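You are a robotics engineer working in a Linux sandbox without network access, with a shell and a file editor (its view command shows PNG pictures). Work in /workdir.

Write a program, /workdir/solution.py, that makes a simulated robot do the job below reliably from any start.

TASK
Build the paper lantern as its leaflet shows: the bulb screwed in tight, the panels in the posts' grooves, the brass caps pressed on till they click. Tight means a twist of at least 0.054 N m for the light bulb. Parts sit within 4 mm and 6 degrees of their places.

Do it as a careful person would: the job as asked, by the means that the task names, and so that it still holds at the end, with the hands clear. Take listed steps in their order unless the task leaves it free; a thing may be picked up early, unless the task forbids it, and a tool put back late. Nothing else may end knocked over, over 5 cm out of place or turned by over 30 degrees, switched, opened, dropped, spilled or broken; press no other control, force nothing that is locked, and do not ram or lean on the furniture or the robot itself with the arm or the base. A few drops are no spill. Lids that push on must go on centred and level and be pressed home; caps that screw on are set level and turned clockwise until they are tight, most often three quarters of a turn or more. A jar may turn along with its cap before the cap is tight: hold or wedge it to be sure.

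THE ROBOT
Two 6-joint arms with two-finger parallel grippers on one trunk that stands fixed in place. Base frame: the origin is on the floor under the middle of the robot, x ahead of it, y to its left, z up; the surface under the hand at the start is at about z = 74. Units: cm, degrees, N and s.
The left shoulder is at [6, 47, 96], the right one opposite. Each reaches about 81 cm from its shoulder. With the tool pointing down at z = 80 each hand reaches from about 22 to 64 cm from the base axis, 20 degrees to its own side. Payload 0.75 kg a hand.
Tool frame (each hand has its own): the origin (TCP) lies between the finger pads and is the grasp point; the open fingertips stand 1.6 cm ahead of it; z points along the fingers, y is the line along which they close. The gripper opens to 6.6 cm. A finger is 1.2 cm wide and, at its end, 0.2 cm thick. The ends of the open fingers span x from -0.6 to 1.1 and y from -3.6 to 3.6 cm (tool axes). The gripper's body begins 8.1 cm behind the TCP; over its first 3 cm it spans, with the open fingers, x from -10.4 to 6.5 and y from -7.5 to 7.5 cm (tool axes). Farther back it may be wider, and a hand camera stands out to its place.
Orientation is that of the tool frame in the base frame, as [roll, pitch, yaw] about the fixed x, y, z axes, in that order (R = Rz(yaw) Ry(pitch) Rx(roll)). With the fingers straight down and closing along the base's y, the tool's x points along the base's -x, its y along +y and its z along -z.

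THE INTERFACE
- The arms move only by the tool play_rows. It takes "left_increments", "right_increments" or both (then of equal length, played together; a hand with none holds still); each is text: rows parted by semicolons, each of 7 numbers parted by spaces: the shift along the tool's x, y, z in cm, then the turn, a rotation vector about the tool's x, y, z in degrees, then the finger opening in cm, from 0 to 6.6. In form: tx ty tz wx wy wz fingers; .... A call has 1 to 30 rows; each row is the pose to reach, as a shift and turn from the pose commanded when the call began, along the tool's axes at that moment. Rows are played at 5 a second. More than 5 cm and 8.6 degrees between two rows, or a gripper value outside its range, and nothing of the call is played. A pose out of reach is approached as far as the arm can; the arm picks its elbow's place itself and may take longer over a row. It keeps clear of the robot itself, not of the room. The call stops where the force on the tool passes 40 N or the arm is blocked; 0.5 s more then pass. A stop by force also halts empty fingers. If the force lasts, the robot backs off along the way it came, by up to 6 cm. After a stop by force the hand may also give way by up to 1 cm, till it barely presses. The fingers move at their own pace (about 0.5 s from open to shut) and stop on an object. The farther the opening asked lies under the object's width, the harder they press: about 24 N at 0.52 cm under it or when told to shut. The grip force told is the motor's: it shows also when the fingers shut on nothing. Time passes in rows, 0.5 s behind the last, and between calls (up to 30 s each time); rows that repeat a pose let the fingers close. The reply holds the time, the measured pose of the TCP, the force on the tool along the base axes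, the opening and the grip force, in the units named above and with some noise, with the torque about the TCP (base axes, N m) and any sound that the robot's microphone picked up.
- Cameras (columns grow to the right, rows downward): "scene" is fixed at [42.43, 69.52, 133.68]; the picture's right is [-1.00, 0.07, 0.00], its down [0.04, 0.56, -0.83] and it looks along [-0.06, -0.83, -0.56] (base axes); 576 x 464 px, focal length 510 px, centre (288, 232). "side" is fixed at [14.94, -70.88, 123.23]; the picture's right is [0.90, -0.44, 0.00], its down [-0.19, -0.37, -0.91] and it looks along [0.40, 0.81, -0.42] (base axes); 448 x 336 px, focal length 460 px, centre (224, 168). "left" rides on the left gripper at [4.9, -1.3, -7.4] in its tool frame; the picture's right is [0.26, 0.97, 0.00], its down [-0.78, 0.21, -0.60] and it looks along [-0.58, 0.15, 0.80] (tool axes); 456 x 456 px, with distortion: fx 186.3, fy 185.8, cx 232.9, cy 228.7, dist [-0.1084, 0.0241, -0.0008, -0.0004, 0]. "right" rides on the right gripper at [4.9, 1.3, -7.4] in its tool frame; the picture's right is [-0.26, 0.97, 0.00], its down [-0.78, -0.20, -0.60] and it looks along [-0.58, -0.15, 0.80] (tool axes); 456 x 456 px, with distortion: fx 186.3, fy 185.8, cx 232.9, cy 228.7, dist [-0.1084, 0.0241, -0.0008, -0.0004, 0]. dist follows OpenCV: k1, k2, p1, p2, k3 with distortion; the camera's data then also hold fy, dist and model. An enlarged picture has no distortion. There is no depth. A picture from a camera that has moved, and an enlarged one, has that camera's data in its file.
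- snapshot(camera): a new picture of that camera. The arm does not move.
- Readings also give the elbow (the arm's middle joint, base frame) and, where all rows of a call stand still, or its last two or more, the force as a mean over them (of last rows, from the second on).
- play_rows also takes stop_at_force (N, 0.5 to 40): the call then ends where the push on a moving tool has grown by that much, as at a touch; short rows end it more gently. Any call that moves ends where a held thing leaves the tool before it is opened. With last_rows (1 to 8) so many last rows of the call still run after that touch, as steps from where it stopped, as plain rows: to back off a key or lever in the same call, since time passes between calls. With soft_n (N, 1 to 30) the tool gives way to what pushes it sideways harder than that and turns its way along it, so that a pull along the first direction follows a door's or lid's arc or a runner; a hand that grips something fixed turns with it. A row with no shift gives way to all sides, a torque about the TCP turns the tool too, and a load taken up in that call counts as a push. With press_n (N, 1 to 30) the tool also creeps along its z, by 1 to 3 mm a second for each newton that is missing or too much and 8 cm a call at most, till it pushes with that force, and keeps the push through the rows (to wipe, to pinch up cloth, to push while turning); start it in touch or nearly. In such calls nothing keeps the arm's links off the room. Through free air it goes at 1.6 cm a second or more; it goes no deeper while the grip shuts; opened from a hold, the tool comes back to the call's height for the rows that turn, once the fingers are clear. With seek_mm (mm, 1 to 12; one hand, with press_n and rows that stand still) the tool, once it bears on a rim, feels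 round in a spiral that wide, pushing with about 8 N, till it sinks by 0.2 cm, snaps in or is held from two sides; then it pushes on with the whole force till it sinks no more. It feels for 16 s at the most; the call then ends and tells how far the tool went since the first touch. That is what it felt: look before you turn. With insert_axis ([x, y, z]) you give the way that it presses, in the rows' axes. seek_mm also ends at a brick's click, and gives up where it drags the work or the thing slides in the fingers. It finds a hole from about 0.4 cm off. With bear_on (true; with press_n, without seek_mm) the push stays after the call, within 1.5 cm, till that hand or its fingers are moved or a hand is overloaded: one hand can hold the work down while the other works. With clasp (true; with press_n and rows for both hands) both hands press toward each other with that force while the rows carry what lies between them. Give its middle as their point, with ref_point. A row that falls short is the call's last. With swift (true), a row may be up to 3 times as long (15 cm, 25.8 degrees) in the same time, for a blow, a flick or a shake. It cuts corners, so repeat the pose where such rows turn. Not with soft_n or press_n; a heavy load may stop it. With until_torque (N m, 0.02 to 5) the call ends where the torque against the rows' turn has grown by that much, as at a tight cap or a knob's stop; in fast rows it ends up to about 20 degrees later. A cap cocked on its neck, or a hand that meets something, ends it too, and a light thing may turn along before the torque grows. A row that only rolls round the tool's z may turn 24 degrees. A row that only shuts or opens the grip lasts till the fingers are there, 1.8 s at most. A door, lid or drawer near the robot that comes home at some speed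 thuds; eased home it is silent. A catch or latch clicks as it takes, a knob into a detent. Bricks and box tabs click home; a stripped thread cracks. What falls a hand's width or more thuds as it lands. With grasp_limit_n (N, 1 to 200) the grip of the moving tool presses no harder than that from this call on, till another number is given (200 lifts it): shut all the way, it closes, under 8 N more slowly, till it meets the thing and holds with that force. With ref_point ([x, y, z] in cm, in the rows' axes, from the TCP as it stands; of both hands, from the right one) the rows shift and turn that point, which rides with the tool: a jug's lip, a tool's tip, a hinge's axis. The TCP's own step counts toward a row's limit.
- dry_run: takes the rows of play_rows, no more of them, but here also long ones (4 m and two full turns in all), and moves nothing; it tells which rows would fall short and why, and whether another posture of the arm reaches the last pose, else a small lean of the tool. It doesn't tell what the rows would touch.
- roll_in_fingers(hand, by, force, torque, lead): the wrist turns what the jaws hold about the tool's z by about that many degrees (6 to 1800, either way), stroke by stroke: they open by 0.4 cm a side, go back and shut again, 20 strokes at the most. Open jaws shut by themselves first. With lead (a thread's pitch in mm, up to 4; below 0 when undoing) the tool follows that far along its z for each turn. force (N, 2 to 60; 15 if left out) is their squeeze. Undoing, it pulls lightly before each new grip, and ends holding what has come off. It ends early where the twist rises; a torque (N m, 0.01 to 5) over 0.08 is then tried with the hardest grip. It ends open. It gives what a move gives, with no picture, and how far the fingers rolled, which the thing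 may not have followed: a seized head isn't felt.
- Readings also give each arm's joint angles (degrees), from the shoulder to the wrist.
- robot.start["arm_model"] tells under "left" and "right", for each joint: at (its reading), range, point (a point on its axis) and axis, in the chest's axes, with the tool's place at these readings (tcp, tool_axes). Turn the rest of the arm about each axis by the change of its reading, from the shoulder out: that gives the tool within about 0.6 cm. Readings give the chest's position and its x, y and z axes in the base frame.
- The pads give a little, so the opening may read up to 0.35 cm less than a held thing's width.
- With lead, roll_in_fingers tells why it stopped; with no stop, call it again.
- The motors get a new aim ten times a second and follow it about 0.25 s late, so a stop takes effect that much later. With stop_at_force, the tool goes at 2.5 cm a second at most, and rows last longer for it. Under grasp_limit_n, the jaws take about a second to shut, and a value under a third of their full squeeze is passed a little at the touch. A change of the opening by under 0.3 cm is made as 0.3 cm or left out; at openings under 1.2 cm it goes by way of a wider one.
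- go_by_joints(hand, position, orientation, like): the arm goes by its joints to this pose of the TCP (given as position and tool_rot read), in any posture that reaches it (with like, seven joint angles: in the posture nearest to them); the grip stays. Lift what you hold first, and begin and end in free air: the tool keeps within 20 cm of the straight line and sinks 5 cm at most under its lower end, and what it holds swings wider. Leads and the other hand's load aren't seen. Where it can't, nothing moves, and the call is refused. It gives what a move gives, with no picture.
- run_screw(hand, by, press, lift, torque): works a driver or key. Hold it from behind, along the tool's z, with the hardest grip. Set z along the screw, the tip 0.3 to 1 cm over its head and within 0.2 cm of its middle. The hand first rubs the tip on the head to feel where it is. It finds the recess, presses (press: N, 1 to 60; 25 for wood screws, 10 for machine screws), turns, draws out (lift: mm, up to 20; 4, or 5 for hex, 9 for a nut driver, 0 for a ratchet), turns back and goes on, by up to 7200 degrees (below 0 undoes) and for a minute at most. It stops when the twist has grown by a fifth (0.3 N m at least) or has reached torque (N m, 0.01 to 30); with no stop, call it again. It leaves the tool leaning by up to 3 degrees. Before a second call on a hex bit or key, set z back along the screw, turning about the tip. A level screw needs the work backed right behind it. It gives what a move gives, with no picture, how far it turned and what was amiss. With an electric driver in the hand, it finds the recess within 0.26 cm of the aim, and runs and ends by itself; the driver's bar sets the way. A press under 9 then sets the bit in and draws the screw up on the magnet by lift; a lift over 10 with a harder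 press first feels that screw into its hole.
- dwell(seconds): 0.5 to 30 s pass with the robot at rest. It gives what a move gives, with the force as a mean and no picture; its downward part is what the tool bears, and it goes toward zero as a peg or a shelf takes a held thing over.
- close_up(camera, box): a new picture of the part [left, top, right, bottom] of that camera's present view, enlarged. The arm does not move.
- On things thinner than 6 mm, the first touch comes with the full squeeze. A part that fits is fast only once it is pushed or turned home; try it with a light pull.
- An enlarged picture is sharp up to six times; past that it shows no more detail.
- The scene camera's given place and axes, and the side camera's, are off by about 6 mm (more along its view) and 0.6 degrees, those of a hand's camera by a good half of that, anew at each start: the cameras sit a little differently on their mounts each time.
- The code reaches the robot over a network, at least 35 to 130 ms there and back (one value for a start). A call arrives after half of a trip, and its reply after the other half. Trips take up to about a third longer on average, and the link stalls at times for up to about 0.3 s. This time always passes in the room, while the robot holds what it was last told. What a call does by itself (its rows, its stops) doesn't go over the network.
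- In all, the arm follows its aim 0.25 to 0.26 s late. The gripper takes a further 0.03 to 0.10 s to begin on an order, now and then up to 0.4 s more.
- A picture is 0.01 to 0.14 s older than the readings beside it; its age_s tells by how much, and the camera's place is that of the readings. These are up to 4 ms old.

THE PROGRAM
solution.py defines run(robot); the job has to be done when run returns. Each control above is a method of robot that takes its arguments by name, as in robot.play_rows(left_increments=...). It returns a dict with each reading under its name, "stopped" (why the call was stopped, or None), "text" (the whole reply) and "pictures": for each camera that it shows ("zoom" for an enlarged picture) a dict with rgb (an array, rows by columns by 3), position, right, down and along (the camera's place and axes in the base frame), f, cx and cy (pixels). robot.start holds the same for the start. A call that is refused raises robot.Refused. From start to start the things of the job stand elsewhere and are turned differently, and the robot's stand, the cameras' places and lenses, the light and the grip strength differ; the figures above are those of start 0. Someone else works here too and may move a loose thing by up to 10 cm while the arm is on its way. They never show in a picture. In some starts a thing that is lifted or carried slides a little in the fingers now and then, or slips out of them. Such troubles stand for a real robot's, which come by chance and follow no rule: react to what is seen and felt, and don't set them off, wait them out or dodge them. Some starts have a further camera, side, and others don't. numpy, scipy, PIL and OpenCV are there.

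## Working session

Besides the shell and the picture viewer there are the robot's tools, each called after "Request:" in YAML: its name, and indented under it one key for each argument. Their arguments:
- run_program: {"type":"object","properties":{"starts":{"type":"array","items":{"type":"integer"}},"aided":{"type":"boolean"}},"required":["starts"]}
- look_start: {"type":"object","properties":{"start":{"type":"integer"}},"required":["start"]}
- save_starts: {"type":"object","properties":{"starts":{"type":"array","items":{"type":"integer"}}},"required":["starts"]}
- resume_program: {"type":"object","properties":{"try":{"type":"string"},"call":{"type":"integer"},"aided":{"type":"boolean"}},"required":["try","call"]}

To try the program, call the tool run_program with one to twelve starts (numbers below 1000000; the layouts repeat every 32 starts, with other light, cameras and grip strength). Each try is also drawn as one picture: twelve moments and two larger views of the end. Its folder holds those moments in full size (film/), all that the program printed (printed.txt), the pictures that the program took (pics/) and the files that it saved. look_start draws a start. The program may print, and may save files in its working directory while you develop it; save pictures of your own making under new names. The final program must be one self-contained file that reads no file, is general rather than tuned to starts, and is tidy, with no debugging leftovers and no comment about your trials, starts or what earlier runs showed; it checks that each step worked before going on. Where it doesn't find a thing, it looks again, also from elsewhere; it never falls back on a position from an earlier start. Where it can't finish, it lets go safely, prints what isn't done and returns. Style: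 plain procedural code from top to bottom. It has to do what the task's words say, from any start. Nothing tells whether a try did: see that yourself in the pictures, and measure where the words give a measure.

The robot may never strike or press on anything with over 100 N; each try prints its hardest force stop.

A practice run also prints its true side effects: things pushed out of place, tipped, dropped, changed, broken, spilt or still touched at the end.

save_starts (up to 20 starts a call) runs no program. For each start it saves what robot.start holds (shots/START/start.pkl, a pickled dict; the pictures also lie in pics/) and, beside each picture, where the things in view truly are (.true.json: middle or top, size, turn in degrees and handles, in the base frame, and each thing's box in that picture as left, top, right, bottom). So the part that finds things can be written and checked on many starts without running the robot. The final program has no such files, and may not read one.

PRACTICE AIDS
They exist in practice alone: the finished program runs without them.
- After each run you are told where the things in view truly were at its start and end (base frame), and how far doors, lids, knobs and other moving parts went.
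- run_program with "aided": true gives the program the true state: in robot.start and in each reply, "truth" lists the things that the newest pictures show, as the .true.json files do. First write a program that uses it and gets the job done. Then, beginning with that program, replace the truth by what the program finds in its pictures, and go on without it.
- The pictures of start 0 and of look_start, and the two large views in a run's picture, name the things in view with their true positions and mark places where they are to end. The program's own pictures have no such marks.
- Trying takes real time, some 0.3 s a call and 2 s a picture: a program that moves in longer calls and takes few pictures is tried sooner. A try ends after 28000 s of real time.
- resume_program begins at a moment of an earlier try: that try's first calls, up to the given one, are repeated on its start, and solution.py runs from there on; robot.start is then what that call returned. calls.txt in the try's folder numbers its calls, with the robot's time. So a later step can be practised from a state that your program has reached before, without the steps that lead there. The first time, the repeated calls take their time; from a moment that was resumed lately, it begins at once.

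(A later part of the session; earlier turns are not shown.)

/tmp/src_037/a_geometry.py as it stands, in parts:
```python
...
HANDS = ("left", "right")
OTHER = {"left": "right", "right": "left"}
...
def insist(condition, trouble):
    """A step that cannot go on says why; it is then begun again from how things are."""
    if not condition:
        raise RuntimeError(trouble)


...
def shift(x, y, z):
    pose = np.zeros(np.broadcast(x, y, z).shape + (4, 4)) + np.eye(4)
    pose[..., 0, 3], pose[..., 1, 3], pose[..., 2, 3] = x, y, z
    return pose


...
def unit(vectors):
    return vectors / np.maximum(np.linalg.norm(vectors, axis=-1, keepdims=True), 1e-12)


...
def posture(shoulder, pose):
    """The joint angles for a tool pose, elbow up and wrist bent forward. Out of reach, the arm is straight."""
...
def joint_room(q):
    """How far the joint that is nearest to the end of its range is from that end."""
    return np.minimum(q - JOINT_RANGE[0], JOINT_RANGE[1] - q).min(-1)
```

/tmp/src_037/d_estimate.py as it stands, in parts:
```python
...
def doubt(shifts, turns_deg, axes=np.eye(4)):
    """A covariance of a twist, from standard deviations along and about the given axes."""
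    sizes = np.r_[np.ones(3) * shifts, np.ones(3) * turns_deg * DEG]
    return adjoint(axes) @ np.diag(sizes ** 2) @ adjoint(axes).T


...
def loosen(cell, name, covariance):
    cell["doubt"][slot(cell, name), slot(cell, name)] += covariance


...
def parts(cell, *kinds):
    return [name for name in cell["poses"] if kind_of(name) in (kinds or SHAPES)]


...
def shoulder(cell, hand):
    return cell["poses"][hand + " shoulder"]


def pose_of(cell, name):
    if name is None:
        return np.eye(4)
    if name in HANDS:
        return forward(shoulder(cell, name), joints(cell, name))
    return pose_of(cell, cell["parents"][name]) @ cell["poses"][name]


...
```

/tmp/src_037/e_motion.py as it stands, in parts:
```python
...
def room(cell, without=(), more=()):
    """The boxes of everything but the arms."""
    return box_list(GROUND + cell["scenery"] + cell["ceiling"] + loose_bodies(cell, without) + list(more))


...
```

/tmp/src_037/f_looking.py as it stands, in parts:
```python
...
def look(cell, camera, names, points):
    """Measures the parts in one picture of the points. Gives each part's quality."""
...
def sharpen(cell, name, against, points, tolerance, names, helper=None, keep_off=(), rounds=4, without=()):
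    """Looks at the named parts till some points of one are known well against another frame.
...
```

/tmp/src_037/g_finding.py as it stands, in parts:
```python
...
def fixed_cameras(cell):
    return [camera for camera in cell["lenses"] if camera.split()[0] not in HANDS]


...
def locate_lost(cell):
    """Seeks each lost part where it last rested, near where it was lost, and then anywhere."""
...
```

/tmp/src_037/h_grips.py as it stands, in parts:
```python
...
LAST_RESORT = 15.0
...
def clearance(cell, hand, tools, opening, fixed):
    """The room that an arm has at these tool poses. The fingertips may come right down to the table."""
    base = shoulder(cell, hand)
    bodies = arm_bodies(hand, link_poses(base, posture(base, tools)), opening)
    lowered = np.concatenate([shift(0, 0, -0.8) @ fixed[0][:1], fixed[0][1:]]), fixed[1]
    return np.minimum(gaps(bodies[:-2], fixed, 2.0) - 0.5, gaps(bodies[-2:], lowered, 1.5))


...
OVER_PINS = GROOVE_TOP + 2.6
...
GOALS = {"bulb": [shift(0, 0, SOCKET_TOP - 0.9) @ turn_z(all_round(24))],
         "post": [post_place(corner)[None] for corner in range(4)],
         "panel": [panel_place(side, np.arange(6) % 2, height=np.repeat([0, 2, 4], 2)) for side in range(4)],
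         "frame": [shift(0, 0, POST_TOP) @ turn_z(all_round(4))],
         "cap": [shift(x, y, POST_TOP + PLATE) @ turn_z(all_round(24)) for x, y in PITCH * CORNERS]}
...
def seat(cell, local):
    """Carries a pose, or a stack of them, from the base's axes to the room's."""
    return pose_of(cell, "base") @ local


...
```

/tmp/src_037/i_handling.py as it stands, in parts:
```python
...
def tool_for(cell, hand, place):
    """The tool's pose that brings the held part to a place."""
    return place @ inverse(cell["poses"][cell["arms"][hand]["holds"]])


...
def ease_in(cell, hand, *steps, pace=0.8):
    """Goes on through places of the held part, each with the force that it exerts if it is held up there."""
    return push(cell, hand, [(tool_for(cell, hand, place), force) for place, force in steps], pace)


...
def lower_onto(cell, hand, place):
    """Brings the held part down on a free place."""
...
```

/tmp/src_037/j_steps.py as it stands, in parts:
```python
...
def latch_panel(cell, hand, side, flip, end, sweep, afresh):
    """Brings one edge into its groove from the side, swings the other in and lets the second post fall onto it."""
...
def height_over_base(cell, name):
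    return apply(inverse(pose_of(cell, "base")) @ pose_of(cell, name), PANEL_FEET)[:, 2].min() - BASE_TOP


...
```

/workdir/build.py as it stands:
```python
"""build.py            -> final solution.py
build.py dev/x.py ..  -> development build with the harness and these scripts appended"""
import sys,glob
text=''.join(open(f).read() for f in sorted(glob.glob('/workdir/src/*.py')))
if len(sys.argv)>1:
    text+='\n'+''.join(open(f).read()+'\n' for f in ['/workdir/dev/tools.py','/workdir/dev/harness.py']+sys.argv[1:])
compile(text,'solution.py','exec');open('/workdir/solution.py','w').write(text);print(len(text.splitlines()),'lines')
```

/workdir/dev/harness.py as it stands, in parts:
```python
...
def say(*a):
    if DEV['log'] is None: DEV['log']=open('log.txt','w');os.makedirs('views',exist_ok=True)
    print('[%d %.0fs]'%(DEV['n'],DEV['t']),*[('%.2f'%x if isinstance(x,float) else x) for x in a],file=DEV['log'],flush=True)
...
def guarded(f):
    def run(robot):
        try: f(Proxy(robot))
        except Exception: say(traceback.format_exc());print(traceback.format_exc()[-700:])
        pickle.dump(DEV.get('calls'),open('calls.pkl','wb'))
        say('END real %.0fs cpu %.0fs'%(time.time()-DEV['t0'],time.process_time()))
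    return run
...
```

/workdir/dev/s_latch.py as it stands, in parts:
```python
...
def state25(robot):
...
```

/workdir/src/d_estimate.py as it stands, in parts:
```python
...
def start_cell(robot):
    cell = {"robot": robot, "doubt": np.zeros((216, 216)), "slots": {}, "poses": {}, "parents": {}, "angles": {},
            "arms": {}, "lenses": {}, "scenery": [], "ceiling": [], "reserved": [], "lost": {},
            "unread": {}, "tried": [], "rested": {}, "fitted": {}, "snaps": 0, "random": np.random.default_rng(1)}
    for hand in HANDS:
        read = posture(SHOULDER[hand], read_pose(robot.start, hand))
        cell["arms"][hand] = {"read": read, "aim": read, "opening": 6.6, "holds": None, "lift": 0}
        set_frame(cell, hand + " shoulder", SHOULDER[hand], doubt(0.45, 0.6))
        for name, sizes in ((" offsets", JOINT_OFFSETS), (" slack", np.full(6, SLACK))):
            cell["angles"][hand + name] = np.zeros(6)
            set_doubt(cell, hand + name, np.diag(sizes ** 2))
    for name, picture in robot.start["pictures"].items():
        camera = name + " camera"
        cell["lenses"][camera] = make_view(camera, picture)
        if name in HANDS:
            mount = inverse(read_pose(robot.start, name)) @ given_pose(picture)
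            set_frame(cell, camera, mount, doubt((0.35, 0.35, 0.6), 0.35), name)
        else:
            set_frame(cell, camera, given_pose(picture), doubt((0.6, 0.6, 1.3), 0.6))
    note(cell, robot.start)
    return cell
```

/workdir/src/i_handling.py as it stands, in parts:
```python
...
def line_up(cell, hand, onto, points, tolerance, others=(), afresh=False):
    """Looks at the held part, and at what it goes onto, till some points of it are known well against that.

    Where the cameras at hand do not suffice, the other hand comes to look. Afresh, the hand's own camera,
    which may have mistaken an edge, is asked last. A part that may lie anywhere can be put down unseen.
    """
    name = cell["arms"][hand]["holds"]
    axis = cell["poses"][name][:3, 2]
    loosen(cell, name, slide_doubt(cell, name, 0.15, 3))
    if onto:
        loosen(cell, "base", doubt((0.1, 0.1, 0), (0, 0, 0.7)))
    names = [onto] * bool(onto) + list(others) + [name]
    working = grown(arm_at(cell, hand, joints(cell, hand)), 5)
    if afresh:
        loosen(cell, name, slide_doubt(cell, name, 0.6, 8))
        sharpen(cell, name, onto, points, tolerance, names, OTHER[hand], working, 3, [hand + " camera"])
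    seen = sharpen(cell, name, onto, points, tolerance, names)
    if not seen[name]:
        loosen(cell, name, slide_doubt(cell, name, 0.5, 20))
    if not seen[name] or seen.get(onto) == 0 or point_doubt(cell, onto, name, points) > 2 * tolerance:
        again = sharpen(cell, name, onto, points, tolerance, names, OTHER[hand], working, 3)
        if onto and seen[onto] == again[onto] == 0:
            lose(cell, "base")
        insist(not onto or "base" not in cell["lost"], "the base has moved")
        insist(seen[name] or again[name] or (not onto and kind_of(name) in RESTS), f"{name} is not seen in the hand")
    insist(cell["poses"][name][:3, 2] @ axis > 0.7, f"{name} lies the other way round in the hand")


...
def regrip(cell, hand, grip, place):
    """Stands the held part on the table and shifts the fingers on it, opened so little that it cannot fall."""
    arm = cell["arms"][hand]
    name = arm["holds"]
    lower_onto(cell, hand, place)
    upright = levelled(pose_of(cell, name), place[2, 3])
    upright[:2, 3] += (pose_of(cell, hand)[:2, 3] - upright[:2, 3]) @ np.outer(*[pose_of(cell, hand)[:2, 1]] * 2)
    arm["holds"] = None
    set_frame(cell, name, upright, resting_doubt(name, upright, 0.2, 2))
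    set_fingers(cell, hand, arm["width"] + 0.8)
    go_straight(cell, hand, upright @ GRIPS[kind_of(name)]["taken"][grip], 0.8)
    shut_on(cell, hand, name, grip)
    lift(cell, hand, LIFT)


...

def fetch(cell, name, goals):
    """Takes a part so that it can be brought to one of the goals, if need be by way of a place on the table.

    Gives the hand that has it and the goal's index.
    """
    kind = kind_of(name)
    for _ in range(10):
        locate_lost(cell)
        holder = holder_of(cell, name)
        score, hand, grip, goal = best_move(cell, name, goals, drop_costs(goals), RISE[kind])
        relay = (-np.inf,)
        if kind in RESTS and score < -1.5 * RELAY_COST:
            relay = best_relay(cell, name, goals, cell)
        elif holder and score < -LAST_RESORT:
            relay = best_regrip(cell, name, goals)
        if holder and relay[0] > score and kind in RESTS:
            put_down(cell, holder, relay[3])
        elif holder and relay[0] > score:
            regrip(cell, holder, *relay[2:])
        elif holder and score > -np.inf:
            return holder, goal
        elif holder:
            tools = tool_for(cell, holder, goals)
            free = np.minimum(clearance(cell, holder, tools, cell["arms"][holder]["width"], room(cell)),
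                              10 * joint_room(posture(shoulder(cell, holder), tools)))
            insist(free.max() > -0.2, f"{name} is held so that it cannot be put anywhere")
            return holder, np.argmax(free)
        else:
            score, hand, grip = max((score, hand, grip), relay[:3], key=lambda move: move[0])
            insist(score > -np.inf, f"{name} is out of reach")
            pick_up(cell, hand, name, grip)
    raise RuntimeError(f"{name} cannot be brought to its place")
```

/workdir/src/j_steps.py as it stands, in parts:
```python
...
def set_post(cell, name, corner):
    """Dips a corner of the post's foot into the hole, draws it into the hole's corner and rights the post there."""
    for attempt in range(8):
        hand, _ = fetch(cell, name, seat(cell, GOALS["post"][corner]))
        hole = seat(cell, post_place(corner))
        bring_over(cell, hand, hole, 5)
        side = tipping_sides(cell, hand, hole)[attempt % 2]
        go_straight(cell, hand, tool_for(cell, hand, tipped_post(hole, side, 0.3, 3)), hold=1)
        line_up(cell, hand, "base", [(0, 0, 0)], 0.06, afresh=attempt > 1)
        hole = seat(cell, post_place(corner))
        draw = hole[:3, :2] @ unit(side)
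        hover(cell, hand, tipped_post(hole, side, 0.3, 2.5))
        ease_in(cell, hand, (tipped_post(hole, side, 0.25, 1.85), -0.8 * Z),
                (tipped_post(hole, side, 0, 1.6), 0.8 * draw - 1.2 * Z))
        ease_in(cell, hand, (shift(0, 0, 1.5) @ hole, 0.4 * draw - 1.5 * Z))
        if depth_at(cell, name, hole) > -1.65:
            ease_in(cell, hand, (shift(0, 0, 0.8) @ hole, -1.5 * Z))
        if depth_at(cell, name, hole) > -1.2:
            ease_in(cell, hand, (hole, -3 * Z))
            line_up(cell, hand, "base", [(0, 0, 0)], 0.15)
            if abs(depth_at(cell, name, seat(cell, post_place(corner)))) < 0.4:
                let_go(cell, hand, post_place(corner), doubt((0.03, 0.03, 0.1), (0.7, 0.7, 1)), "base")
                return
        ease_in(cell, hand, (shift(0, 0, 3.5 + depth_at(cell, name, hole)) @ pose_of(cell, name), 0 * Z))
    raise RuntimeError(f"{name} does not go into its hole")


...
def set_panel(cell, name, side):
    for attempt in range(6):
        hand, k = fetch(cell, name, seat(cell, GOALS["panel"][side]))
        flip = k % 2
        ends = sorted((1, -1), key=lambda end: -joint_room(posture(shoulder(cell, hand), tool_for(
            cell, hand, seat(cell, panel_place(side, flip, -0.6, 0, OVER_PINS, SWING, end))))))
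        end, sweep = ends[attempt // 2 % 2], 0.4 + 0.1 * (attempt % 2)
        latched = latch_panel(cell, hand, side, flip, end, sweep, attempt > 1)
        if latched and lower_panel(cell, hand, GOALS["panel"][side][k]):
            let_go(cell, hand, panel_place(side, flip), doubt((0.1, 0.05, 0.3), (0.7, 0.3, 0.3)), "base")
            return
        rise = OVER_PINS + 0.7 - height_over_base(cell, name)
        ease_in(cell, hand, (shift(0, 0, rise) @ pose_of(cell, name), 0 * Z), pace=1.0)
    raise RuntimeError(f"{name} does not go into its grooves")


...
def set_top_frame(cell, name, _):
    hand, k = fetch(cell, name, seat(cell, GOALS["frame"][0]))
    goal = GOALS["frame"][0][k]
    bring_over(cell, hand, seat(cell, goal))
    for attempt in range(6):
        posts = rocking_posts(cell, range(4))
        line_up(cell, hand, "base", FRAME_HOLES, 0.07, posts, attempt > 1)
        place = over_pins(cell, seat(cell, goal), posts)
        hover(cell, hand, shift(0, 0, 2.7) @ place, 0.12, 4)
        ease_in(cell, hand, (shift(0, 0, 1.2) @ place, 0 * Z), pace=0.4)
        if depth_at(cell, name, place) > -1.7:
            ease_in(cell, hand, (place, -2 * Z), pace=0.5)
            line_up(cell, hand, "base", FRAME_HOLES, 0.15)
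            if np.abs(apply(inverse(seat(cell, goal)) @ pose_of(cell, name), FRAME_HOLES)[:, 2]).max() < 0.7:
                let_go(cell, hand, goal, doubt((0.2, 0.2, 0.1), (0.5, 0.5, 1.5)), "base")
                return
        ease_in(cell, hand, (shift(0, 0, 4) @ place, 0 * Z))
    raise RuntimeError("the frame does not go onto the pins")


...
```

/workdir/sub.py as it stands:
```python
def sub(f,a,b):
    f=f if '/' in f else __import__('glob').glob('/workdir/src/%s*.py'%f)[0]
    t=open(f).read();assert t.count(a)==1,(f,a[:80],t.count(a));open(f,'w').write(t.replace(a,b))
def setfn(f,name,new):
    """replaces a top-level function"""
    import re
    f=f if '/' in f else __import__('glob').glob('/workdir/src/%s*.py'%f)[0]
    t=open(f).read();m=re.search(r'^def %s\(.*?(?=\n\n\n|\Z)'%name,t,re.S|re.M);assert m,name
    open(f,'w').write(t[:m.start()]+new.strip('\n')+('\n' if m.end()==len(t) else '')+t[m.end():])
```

```bash
cd /workdir && cat > /tmp/e1.py <<'EOF'
from sub import *
sub('i_', '''    Where the cameras at hand do not suffice, the other hand comes to look. Afresh, the hand's own camera,
    which may have mistaken an edge, is asked last. A part that may lie anywhere can be put down unseen.
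''', '''    Where the cameras at hand do not suffice, the other hand comes to look. Afresh, what was seen before is
    doubted and that hand first looks from new places. A part that may lie anywhere can be put down unseen.
''')
sub('i_', '''        sharpen(cell, name, onto, points, tolerance, names, OTHER[hand], working, 3, [hand + " camera"])
''', '''        for frame in [side + " shoulder" for side in HANDS] + fixed_cameras(cell):
            loosen(cell, frame, doubt(0.2, 0.1))
        sharpen(cell, name, onto, points, tolerance / 3, names, OTHER[hand], working, 3, cell["lenses"])
''')
sub('i_', '''def fetch(cell, name, goals):''', '''def room_at(cell, hand, goals):
    """For each goal of the held part, how much room the hand and its joints would have there."""
    tools = tool_for(cell, hand, goals)
    return np.minimum(clearance(cell, hand, tools, cell["arms"][hand]["width"], room(cell)),
                      10 * joint_room(posture(shoulder(cell, hand), tools)))


def fetch(cell, name, goals):''')
sub('i_', '''        relay = (-np.inf,)
''', '''        relay, passable = (-np.inf,), holder and room_at(cell, holder, goals).max() > -0.2
''')
sub('i_', '''        elif holder and score < -LAST_RESORT:
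''', '''        elif holder and score < -LAST_RESORT and cell["regripped"].count(name) < (2 if passable else 8):
''')
sub('i_', '''            tools = tool_for(cell, holder, goals)
            free = np.minimum(clearance(cell, holder, tools, cell["arms"][holder]["width"], room(cell)),
                              10 * joint_room(posture(shoulder(cell, holder), tools)))
            insist(free.max() > -0.2, f"{name} is held so that it cannot be put anywhere")
            return holder, np.argmax(free)
''', '''            insist(passable, f"{name} is held so that it cannot be put anywhere")
            return holder, np.argmax(room_at(cell, holder, goals))
''')
sub('i_', '''    name = arm["holds"]
    lower_onto(cell, hand, place)
    upright''', '''    name = arm["holds"]
    cell["regripped"].append(name)
    lower_onto(cell, hand, place)
    upright''')
sub('d_', '''            "arms": {}, "lenses": {}, "scenery": [], "ceiling": [], "reserved": [], "lost": {},
''', '''            "arms": {}, "lenses": {}, "scenery": [], "ceiling": [], "reserved": [], "lost": {}, "regripped": [],
''')
EOF
PYTHONPATH=/workdir python3 /tmp/e1.py && grep -n "def fixed_cameras" -A3 src/g_finding.py && cat src/h_grips.py | sed -n 95,197p
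```

```text
220:def fixed_cameras(cell):
221-    return [camera for camera in cell["lenses"] if camera.split()[0] not in HANDS]
222-
223-
    fixed, free = room(cell, [name]), np.full(len(first), -1.0)
    free[np.argsort(first)[:most]] = 1.5
    for up, back in ((0, 0), (0, 0.5), (0, 1), (0.33, 0), (0.66, 0), (1, 0)):
        left = first[free > -0.3]
        if len(left):
            passing = shift(0, 0, up * rise) @ tools[left] @ shift(0, 0, -back * BACK)
            here = clearance(cell, hand, passing, widths[left] + SPARE * (up == 0), fixed)
            free[same_as[left]] = np.minimum(free[same_as[left]], here)
    return free[same_as]


def ease(cell, hand, name, places, state, before, rise=LIFT, most=1200):
    """For each place of a part and each grip, how easily a hand comes and goes there, added to an ease before.

    Only the most promising at each place are tried for room; with most = 0, what stands in the way is disregarded.
    """
    grips, widths = GRIPS[kind_of(name)][state], GRIPS[kind_of(name)]["width"]
    if holder_of(cell, name):
        grips, widths = inverse(cell["poses"][name])[None], np.array([cell["arms"][hand]["width"]])
    result = np.zeros((len(places), len(grips))) + before
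    slant, down = np.abs(places[:, 2, :3] @ grips[:, :3, 1].T), places[:, 2, :3] @ grips[:, :3, 2].T < -0.2
    level = slant < (0.6 if len(grips) == 1 else SLANT.get(kind_of(name), 0.12))
    place, grip = np.nonzero(np.isfinite(result) & down & level)
    tools = places[place] @ grips[grip]
    reach = reach_ease(cell, hand, tools, rise, 25 * DEG if state == "taken" else 35 * DEG)
    score = result[place, grip] + reach - (slant[place, grip] / 0.25) ** 2
    best = np.lexsort((-score, place))
    best = best[np.isfinite(score[best])]
    rank = np.arange(len(best)) - np.searchsorted(place[best], place[best])
    best = best[np.argsort(2 * np.log1p(rank) - score[best])]
    free = np.full(len(best), 1.5)
    if most:
        free = passing_room(cell, hand, name, tools[best], widths[grip[best]], rise, most)
    best, free = best[free > -0.3], free[free > -0.3]
    result[:] = -np.inf
    result[place[best], grip[best]] = score[best] - (np.maximum(1.2 - free, 0) / 0.6) ** 2 - LAST_RESORT * (free < 0.1)
    return result


def as_if_loose(cell, name):
    return dict(cell, parents={**cell["parents"], name: None})


def lift_for(cell, name):
    """How far a part has to be lifted to be free."""
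    return RISE[kind_of(name)] if cell["parents"][name] == "base" else LIFT


def ease_of_taking(cell, hand, name):
    """For each grip, how easily a hand takes a part where it is. Grips like those tried before count less."""
    if holder_of(cell, name):
        return np.array([0 if holder_of(cell, name) == hand else -np.inf])
    grips, pose = GRIPS[kind_of(name)], pose_of(cell, name)
    repeats = sum(np.linalg.norm((pose @ grips["taken"] - tool) * (3, 3, 3, 1), axis=(1, 2)) < 2
                  for by, tool in cell["tried"] if by == hand and np.linalg.norm((tool - pose)[:3, 3]) < 15)
    return ease(cell, hand, name, pose[None], "taken", -grips["cost"] - 3 * repeats, lift_for(cell, name))[0]


def best_move(cell, name, places, costs=0, rise=LIFT):
    """The easiest way to carry a part to one of the places: its ease, the hand, the grip's and the place's index."""
    moves = []
    for hand in HANDS:
        before = ease_of_taking(cell, hand, name) - np.reshape(costs, (-1, 1))
        scores = ease(cell, hand, name, places, "held", before, rise)
        place, grip = np.unravel_index(np.argmax(scores), scores.shape)
        moves.append((scores[place, grip], hand, grip, place))
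    return max(moves, key=lambda move: move[0])


# ---------------------------------------------------------------- where the parts belong, in the base's axes

GROOVE_TOP = POST_TOP - BASE_TOP
OVER_PINS = GROOVE_TOP + 2.6
BULB_TIGHT, BULB_LEAD = 3.04, 0.28


def post_place(corner):
    """A post at a corner, its grooves facing its neighbours."""
    return shift(*PITCH * CORNERS[corner], HOLE_FLOOR) @ turn_z(np.pi + corner * np.pi / 2)


def panel_place(side, flip=0, along=0, across=0, height=0, swing=0, end=1):
    """A panel on a side. One of its ends is shifted toward its post and outward; the other swings out."""
    return (turn_z(side * np.pi / 2) @ shift(end * (PANEL_HALF + along), PITCH + across, BASE_TOP + height)
            @ turn_z(-end * swing) @ shift(-end * PANEL_HALF, 0, 0) @ turn_z(flip * np.pi))


# In the leaflet's order: for each seat of a kind, the poses at which a hand may let go of the part.
GOALS = {"bulb": [shift(0, 0, SOCKET_TOP - 0.9) @ turn_z(all_round(24))],
         "post": [post_place(corner)[None] for corner in range(4)],
         "panel": [panel_place(side, np.arange(6) % 2, height=np.repeat([0, 2, 4], 2)) for side in range(4)],
         "frame": [shift(0, 0, POST_TOP) @ turn_z(all_round(4))],
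         "cap": [shift(x, y, POST_TOP + PLATE) @ turn_z(all_round(24)) for x, y in PITCH * CORNERS]}
RISE = {"bulb": LIFT, "post": LIFT, "panel": OVER_PINS, "frame": LIFT, "cap": 3.0}


def seat(cell, local):
    """Carries a pose, or a stack of them, from the base's axes to the room's."""
    return pose_of(cell, "base") @ local


def drop_costs(goals):
    return goals[:, 2, 3] - goals[0, 2, 3]
```

```bash
cd /workdir && cat mockall; python3 build.py && timeout 560 ./mockall 25 20 | cut -c1-700
```

```text
#!/bin/bash
# mockall a b c ... : runs the mock on two cores
cd /workdir; printf '%s\n' "$@" | V=1 OMP_NUM_THREADS=1 xargs -P2 -n1 python3 dev/mock.py 2>&1 | sed -E 's/(!! Trouble: [^.]*\. )\1+/\1x /g' | sort -n
2961 lines
20 t122 len4061 SITE (36.5,-5.5|75) -47.0 t13 R:frame(-10,-137)>[60,-19](-10,60) R:bulb(1,71)>[45,-24](1,60) R:cap 2(0,-1)>[41,-19](0,5) R:cap 3(10,165)>[32,-24](10,0) R:cap 1(10,-14)>[30,-18](10,-90) R:base(30,30)>[37,-5](30,15) R:bulb(19,-120)>(-60,135) L:post 4(30,-90)>(30,-15) L:post 2(30,180)>(30,-15) L:post 3(30,180)>(30,-15) R:post 1(30,0)>(30,165) L:panel 1(-30,90)>(-30,-15) L:panel 4(-30,-90)>(-30,-105) L:panel 3(-60,-90)>(-60,-15) L:panel 2(60,-90)>(60,-105) R:frame(20,60)>(20,75) R:cap 2(30,-180)>(-60,120) L:cap 4(40,-50)>(-50,-15) R:cap 3(20,0)>(-70,30) R:cap 1(30,90)>(-60,120) !! The lantern is built.
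25 t88 len3934 SITE (36.5,-5.5|75) -38.4 t12 R:frame(20,71)>[60,-19](20,60) R:cap 2(-10,101)>[44,-20](-10,0) R:cap 3(0,-128)>[49,-15](0,-180) R:base(30,38)>[37,-5](30,15) R:bulb(19,-68)>(-60,135) L:post 4(30,-90)>(30,-15) L:post 2(30,180)>(30,-15) L:post 3(30,180)>(30,-15) R:post 1(30,0)>(30,165) L:panel 1(-30,90)>(-30,-105) L:panel 4(-30,-90)>(-30,-15) L:panel 2(-60,-90)>(-60,-15) L:panel 3(60,-90)>(60,-105) R:frame(20,60)>(20,-15) R:cap 3(20,150)>(-70,120) R:cap 2(-20,-165)>(70,30) L:cap 4(40,-49)>(-50,-15) L:cap 1(0,22)>[42,8](0,-177) L:cap 1(40,-90)>(-50,-90) !! The lantern is built.
```

```bash
cd /workdir && cat dev/s_latch.py | cut -c1-200; cat dev/s_l1.py | head -30; cat dev/s_full.py | head -80
```

```text
def variant(cell,hand,side,flip,end,v):
    low,slot=GROOVE_TOP-1.2,(cell,hand,side,flip,end)
    a0=0 if v==0 else -0.25
    bring_over(cell,hand,seat(cell,panel_place(side,flip,-0.6,0,OVER_PINS,SWING,end)),0.7)
    line_up(cell,hand,"base",PANEL_FEET,0.08,rocking_posts(cell,(side,side+1)))
    hover(cell,hand,seat(cell,panel_place(side,flip,-0.6,a0,GROOVE_TOP+0.8,SWING,end)))
    slide_panel(*slot,[(-0.6,a0,low,SWING)],0.8)
    if v==0: trail=slide_panel(*slot,[(0.1,a,low,SWING) for a in .4*TO_AND_FRO],0.25)/2
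    else: trail=slide_panel(*slot,[(0.1,a,low,SWING) for a in (-.25,.65,0)],0.25)/2
    slide_panel(*slot,[(0.6,0,low,SWING),(0.6,0,low,0)],0.5)
    if v<2: slide_panel(*slot,[(0,a,low,0) for a in (.4+trail)*TO_AND_FRO],0.25)
    if v==2: slide_panel(*slot,[(0,0,low-d,a/9.8) for a,d in zip(.8*TO_AND_FRO,(0,.3,.9,1.2))],0.25)
    if v==3: slide_panel(*slot,[(0,a,low-d,0) for a,d in zip((.4+trail)*TO_AND_FRO,(0,.6,1.8,2.4))],0.25)
    return in_grooves(cell,hand,side)
def trials(cell,name,side,plan):
    for v,end in plan:
        hand,k=fetch(cell,name,seat(cell,GOALS["panel"][side]))
        ok=variant(cell,hand,side,k%2,end,v)
        P=[apply(inverse(pose_of(cell,cell['fitted']['post',c%4])),apply(pose_of(cell,name),PANEL_FEET))[:,:2] for c in (side,side+1)]
        near=[p[np.argmin(np.abs(p).max(1))] for p in P];near=[near[0],near[1][::-1]][::end]
        S=inverse(seat(cell,panel_place(side)))
        say('TRIAL v',v,'end',end,ok,np.round(near,2).tolist(),'tops',[apply(S@pose_of(cell,cell['fitted']['post',c%4]),(0,0,14))[:2].round(2).tolist() for c in (side,side+1)][::end],pose_of(cell,'bas
        ease_in(cell,hand,(shift(0,0,OVER_PINS+0.7-height_over_base(cell,name))@pose_of(cell,name),0*Z),pace=1.0)
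def state25(robot):
    cell=restore(robot,'/workdir/runs/040_start25/cp_0316.pkl');DEV['n']=412
    B=pose_of(cell,'base')
    set_frame(cell,'base',flat_pose(37.8,-6.1,-15.5*DEG,B[2,3]),doubt((.3,.3,.05),(.1,.1,2)))
    set_frame(cell,'panel 4',panel_place(0),doubt(.05,.5),'base');cell['fitted']['panel',0]='panel 4'
    for h in HANDS: cell['arms'][h]['opening']=cell['arms'][h]['width'].__round__(1);restate_aim(cell,h)
    sharpen(cell,'base',None,FRAME_HOLES,.02,['base'])
    return cell
def run(robot):
    cell=state25(robot)
    trials(cell,'panel 1',1,[(v,e) for r in range(4) for v in range(4) for e in (-1,1) if v or r<3])
run=guarded(run)
_survey=survey
def survey(cell):
    try: _survey(cell)
    finally:
        if 'base' in cell['poses'] and 'racks' in cell['poses']: compare(cell)
    checkpoint(cell,'surveyed')
import inspect
def caller(n=2): return sys._getframe(n).f_code.co_name
_push=push
def push(c,h,s,*a,**k):
    r=_push(c,h,s,*a,**k)
    if caller()=='bear_on_cap': say('  press tips mm',((apply(pose_of(c,h),TIPS)-apply(s[-1][0],TIPS))*10).round(1),apply(pose_of(c,h),TIPS),'F',s[-1][1],'read',c['arms'][h]['force'],'w',c['arms'][h]['width'],r[h+'_grasp_force'])
    return r
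traced('roll_wrist',None,lambda r,c,h,a,**k:('%.0f'%(a/DEG),'tq',r[h+'_ft_torque'][2],'w',r[h+'_width'],'g',r[h+'_grasp_force'],'Fz',r[h+'_force'][2],'z',r[h+'_position'][2]))
traced('turn_bulb',lambda c,h,s:('bulb z %.2f'%c['poses']['bulb'][2,3],'base',brief(pose_of(c,'base'))),lambda r,*a:(r,))
traced('watch_base',None,lambda r,c,h:(r and round(r,2),brief(pose_of(c,'base'))))
traced('find_turned',None,lambda r,c:(r,))
traced('is_at',None,lambda r,c,*a,**k:(a[0],r))
traced('pressing_pose',None,lambda r,c,n:(r[0],'opening',r[2],'x',r[1][:3,0],'y',r[1][:3,1],'z',r[1][:3,2]))
traced('cap_gap',None,lambda r,c,n:(n,'gap mm %.2f'%(10*r),'sd %.3f'%point_doubt(c,'frame',n,[(0,0,0)]),'snaps',c['snaps']))
traced('keep_site',lambda c,s:('site',brief(s),'base',brief(pose_of(c,'base'))))
traced('regrip',lambda c,h,g,p:(h,brief(p),lean_of(p@inverse(c['poses'][held(c,h)])),'->',lean_of(p@GRIPS[kind_of(held(c,h))]['taken'][g])))
run=guarded(run)
```

```bash
cd /workdir && cat > /tmp/e2.py <<'EOF'
from sub import *
sub('j_', '''[(0, 0, 0)], 0.06, afresh=attempt > 1)
        hole''', '''[(0, 0, 0)], 0.06, afresh=attempt > 0)
        hole''')
sub('j_', 'end, sweep, attempt > 1)', 'end, sweep, attempt > 0)')
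sub('j_', '0.07, posts, attempt > 1)', '0.07, posts, attempt > 0)')
sub('j_', '''[(0, 0, 0)], 0.06, afresh=attempt > 1)''', '''[(0, 0, 0)], 0.06, afresh=attempt > 0)''')
EOF
PYTHONPATH=/workdir python3 /tmp/e2.py
cat > dev/s_l2.py <<'EOF'
def run(robot):
    cell=state25(robot); rng=np.random.default_rng(3); name,side='panel 1',1
    hand,k=fetch(cell,name,seat(cell,GOALS["panel"][side]))
    F=[h+' shoulder' for h in HANDS]+list(cell['lenses'])
    P={f:cell['poses'][f] for f in F+['base']+parts(cell,'post')};A={a:v for a,v in cell['angles'].items() if 'offsets' in a};D=cell['doubt'].copy()
    for t in range(9):
        cell['poses'].update(P);cell['angles'].update(A);cell['doubt'][:]=D
        if t:
            for f in [h+' shoulder' for h in HANDS]+fixed_cameras(cell):
                cell['poses'][f]=shift(*unit(rng.normal(size=3))*(.3+.05*t))@cell['poses'][f]
        res=[]
        for attempt in range(5):
            hand,k=fetch(cell,name,seat(cell,GOALS["panel"][side]))
            try: ok=latch_panel(cell,hand,side,k%2,(1,-1)[attempt//2%2],.4+.1*(attempt%2),attempt>0 or t==0)
            except RuntimeError as e: ok=None;say('ERR',e);locate_lost(cell)
            res.append(ok)
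            ease_in(cell,hand,(shift(0,0,OVER_PINS+0.7-height_over_base(cell,name))@pose_of(cell,name),0*Z),pace=1.0)
            if ok: break
        say('TRIAL',t,res)
run=guarded(run)
EOF
python3 build.py dev/s_latch.py dev/s_l2.py
```

```text
3187 lines
```

Request:
resume_program:
  try: "037_start25"
  call: 412

```text
start 25: the program ran to its end; ended at 1204 s after 202 calls; force stops 0; side effects: lantern panel is still touched; picture: runs/043_start25/film.png
truly, at the start (base frame, cm): lantern base middle [48.6, 3.1, 76.4], turned 8.0 degrees; lantern post middle [35.5, 23.3, 82.8], turned -90.0 degrees; lantern post middle [35.5, 18.1, 82.8], turned 90.0 degrees; lantern post middle [35.5, 12.9, 82.8], turned 0.0 degrees; lantern post middle [35.5, 7.7, 82.8], turned -90.0 degrees; paper panel middle [47.3, 20.0, 81.1], turned -90.0 degrees; paper panel middle [51.7, 20.0, 81.1], turned -90.0 degrees; paper panel middle [55.3, 20.0, 81.1], turned -90.0 degrees; paper panel middle [59.7, 20.0, 81.1], turned -90.0 degrees; lantern top frame middle [56.2, -16.6, 76.3], turned -109.0 degrees; light bulb middle [31.0, -26.1, 75.5], turned -68.0 degrees; brass post cap middle [44.3, -14.6, 74.8], turned 7.0 degrees; brass post cap middle [35.7, -0.4, 74.8], turned 101.0 degrees; brass post cap middle [35.2, 31.3, 74.8], turned 29.0 degrees; brass post cap middle [60.3, 1.9, 74.8], turned 116.0 degrees; yellow valve middle [36.6, -29.3, 78.2], turned -90.0 degrees
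truly, at the end (base frame, cm): lantern base middle [37.9, -6.0, 76.4], turned -16.0 degrees; lantern post middle [31.2, -9.7, 83.6], turned -16.0 degrees; lantern post middle [34.2, 0.6, 83.6], turned -106.0 degrees; lantern post middle [44.5, -2.3, 83.6], turned 164.0 degrees; lantern post middle [41.6, -12.7, 83.6], turned 74.0 degrees; paper panel middle [32.9, -4.5, 101.3], turned 74.0 degrees; paper panel middle [51.7, 20.0, 81.1], turned -90.0 degrees; paper panel middle [55.3, 20.0, 81.1], turned -90.0 degrees; paper panel middle [39.4, -0.8, 83.5], turned -16.0 degrees; lantern top frame middle [60.1, -17.3, 76.3], turned -120.0 degrees; light bulb middle [37.9, -6.0, 80.7], turned -54.0 degrees; brass post cap middle [46.7, -21.7, 74.8], turned 90.0 degrees; brass post cap middle [48.5, -17.2, 74.8], turned 149.0 degrees; brass post cap middle [35.2, 31.3, 74.8], turned 29.0 degrees; brass post cap middle [60.3, 1.9, 74.8], turned 116.0 degrees; yellow valve middle [36.6, -29.3, 78.2], turned -90.0 degrees
```

```bash
cd /workdir && grep -E "TRIAL|ERR|Trace|Error" runs/043_start25/printed.txt | cut -c1-200; ls runs/043_start25 | head; tail -30 runs/043_start25/printed.txt | cut -c1-200
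```

```text
calls.pkl
calls.txt
film
film.png
log.txt
pics
printed.txt
solution.py
views
```

```bash
cd /workdir && grep -E "TRIAL|ERR|Trace|Error" runs/043_start25/log.txt | cut -c1-200; sed -n 1,60p runs/043_start25/log.txt | cut -c1-190
```

```text
[440 858s] TRIAL 0 [True]
[460 896s] TRIAL 1 [True]
[503 980s] TRIAL 2 [False, True]
[517 1007s] TRIAL 3 [True]
[529 1032s] TRIAL 4 [True]
[566 1110s] TRIAL 5 [False, True]
[577 1135s] TRIAL 6 [True]
[599 1174s] TRIAL 7 [True]
[614 1204s] TRIAL 8 [True]
[415 796s] 
[415 796s]    see 415 scene base q0.68 n461 s1  [-0.04 -0.03 -0.  ] [ 0.1 -0.1 -0.1]
[416 796s]    see 416 side base q0.69 n443 s4  [ 0.02 -0.   -0.  ] [ 0.   0.1 -0. ]
[416 796s] pick_up left panel 1 lean -30 az 87 at [ 0.49 -0.   12.95] [47.39 20.06 74.45] yaw 90.3 tilt 1.8
[418 802s]    see 418 left panel 1 q0.65 n354 s1  [-0.03  0.04  0.08] [ 0.   0.  -0.1]
[423 808s]    see 423 scene panel 1 q0.71 n254 s4  [ 0.44 -0.14  0.13] [-0.2 -2.8  1.6]
[423 808s]   -> line_up None sd 0.219 mm [476.  204.8 789.5] deg [ 0.3 -3.8 92. ]
[423 808s]   -> pick_up width 0.37
[427 823s]    see 427 right base q0.55 n119 s1  [ 0.1   0.17 -0.04] [-0.  -0.1  0.1]
[427 823s]    see 427 right post 3 q0.74 n128 s2  [-0.    0.02  0.02] [ 0.1 -0.1  1.5]
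[427 823s]    see 427 right post 4 q0.67 n166 s2  [-0.01  0.01 -0.03] [ 0.6 -0.8 -0.3]
[427 823s]    see 427 right panel 1 q0.80 n248 s1  [-0.41 -0.02 -0.04] [ 0.3  2.5 -1.7]
[430 833s]    see 430 right base q0.66 n142 s2  [-0.02  0.   -0.09] [-0.1  0.1 -0.2]
[430 833s]    see 430 right post 3 q0.55 n178 s2  [ 0.01  0.02 -0.01] [-0.1  0.3  1. ]
[430 833s]    see 430 right post 4 q0.57 n150 s1  [ 0.02 -0.02 -0.01] [-0.1 -0.1  0. ]
[430 833s]    see 430 right panel 1 q0.84 n249 s9  [-0.01 -0.08  0.09] [0.  0.2 0.3]
[431 833s]    see 431 scene base q0.67 n194 s1  [ 0.   -0.04  0.03] [ 0.  -0.  -0.1]
[431 833s]    see 431 scene post 3 q0.72 n130 s2  [ 0.03  0.   -0.06] [ 0.1 -0.2 -0.1]
[431 833s]    see 431 scene post 4 q0.73 n136 s0  [ 0.02 -0.01 -0.01] [-0.  -0.  -0.1]
[431 833s]    see 431 scene panel 1 q0.70 n276 s4  [-0.05 -0.02 -0.  ] [-0.2 -0.  -0.1]
[431 833s]   -> line_up base sd 0.035 mm [-63.9  -0.3 193.5] deg [   2.4    2.1 -102.8]
[432 837s]   -> hover mm [ 0.4 -1.8 -0.6] deg [-0.2 -0.1 -0. ]
[433 838s]   -> ease_in mm [ 0.5 -1.4 -1. ] deg [-0.3 -0.1 -0.1] F [0. 0. 0.] read [  8.  -11.7   2.6]
[434 844s]   -> ease_in mm [-0.3 -0.2 -0.6] deg [-0.4  0.   0.1] F [0. 0. 0.] read [  8.  -11.8   1.7]
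[435 848s]   -> ease_in mm [-0.3 -0.1 -0.9] deg [-0.  -0.2  0. ] F [0. 0. 0.] read [ 5.8 -7.7  0.4]
[437 856s]   -> ease_in mm [-1.4  0.4 -1.1] deg [-0.   0.1  0.1] F [0. 0. 0.] read [  8.1 -10.1   1.8]
[438 856s]    see 438 right base q0.67 n223 s1  [ 0.08  0.06 -0.02] [-0.   0.  -0.1]
[438 856s]    see 438 right post 3 q0.62 n170 s1  [-0.02 -0.01  0.  ] [-0.4  0.   0.6]
[438 856s]    see 438 right post 4 q0.59 n167 s1  [ 0.    0.01 -0.  ] [-0.2  0.7 -0.1]
[438 856s]    see 438 right panel 1 q0.77 n302 s1  [ 0.09 -0.    0.13] [-0.  -0.1 -0.1]
[439 856s]    see 439 scene base q0.61 n211 s6  [-0.05 -0.06  0.  ] [0.  0.  0.1]
[439 856s]    see 439 scene post 3 q0.80 n153 s5  [ 0.01 -0.04  0.01] [ 0.2  0.1 -0.6]
[439 856s]    see 439 scene post 4 q0.77 n147 s4  [-0.03  0.    0.01] [ 0.1 -0.2  1.1]
[439 856s]    see 439 scene panel 1 q0.63 n146 s7  [-0.05  0.1  -0.07] [-0.   0.1  0.1]
[439 856s]   -> line_up base sd 0.036 mm [-53.6   0.9 150.2] deg [ -0.1   0.1 -89.8]
[439 856s]   -> in_grooves True [[[10.26, -0.33], [0.47, -0.0]], [[0.01, 0.54], [0.11, 10.34]]]
[440 858s]   -> ease_in mm [ 0.7 -1.1 -1.4] deg [-0.1 -0.1  0.1] F [0. 0. 0.] read [-6.3  9.3 -4.2]
[440 858s] TRIAL 0 [True]
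[442 860s]    see 442 right base q0.69 n155 s5  [-0.14 -0.08 -0.26] [-0.3  0.1  0.3]
[442 860s]    see 442 right post 3 q0.55 n176 s3  [ 0.    0.02 -0.01] [-0.6  0.1  1.7]
[442 860s]    see 442 right post 4 q0.59 n151 s2  [-0.01  0.02 -0.01] [ 0.6 -0.7  0.3]
[442 860s]    see 442 right panel 1 q0.84 n250 s12  [-0.06 -0.38 -0.03] [0.1 0.3 0.4]
[443 860s]    see 443 scene base q0.50 n194 s6  [-0.16  0.01 -0.  ] [ 0. -0. -0.]
[443 860s]    see 443 scene post 3 q0.69 n131 s45 REJECTED [ 0.05 -0.2  -0.05] [0.6 0.  1.1]
[443 860s]    see 443 scene post 4 q0.76 n157 s30  [-0.14 -0.02  0.04] [ 0.1 -0.2  3.3]
[443 860s]    see 443 scene panel 1 q0.67 n288 s4 WIDER [ 0.77 -0.05 -0.63] [ 0.1  0.4 -0.5]
[444 860s]    see 444 side base q0.33 n155 s2 REJECTED [0.03 0.02 0.  ] [ 0.  0. -0.]
[444 860s]    see 444 side post 3 q0.62 n83 s11 WIDER [ 0.02  0.33 -0.03] [-0.1  0.7 -2.5]
[444 860s]    see 444 side post 4 q0.76 n113 s16 WIDER [ 0.4  -0.08 -0.02] [-0.1  0.7 -0.8]
[444 860s]    see 444 side panel 1 q0.60 n208 s1  [-0.03 -0.02  0.02] [ 0. -0.  0.]
[445 860s]    see 445 left base hidden
[445 860s]    see 445 left post 3 hidden
[445 860s]    see 445 left post 4 q0.84 n18 s9  [-0.18  0.13 -0.09] [ 0.4  0.  -0.5]
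[445 860s]    see 445 left panel 1 q0.60 n162 s2 WIDER [ 0.12  0.01 -0.26] [-0.  -2.2  1.6]
[446 860s]    see 446 right base q0.67 n235 s1  [ 0.03  0.01 -0.02] [-0. -0. -0.]
[446 860s]    see 446 right post 3 q0.55 n173 s8  [-0.17 -0.04 -0.17] [-0.2 -1.2  1.7]
[446 860s]    see 446 right post 4 q0.62 n149 s12  [-0.01  0.12 -0.08] [-0.4  0.   0.3]
[446 860s]    see 446 right panel 1 q0.86 n250 s4 WIDER [-0.57  0.04  1.1 ] [ 0.3  1.6 -1.5]
[447 860s]    see 447 scene base q0.56 n188 s11  [-0.06  0.01 -0.01] [ 0.  -0.   0.1]
[447 860s]    see 447 scene post 3 q0.05 n127 s0 REJECTED [-0.  0. -0.] [0.  0.  0.1]
```

```bash
cd /workdir
python3 build.py dev/s_full.py
```

```text
3158 lines
```

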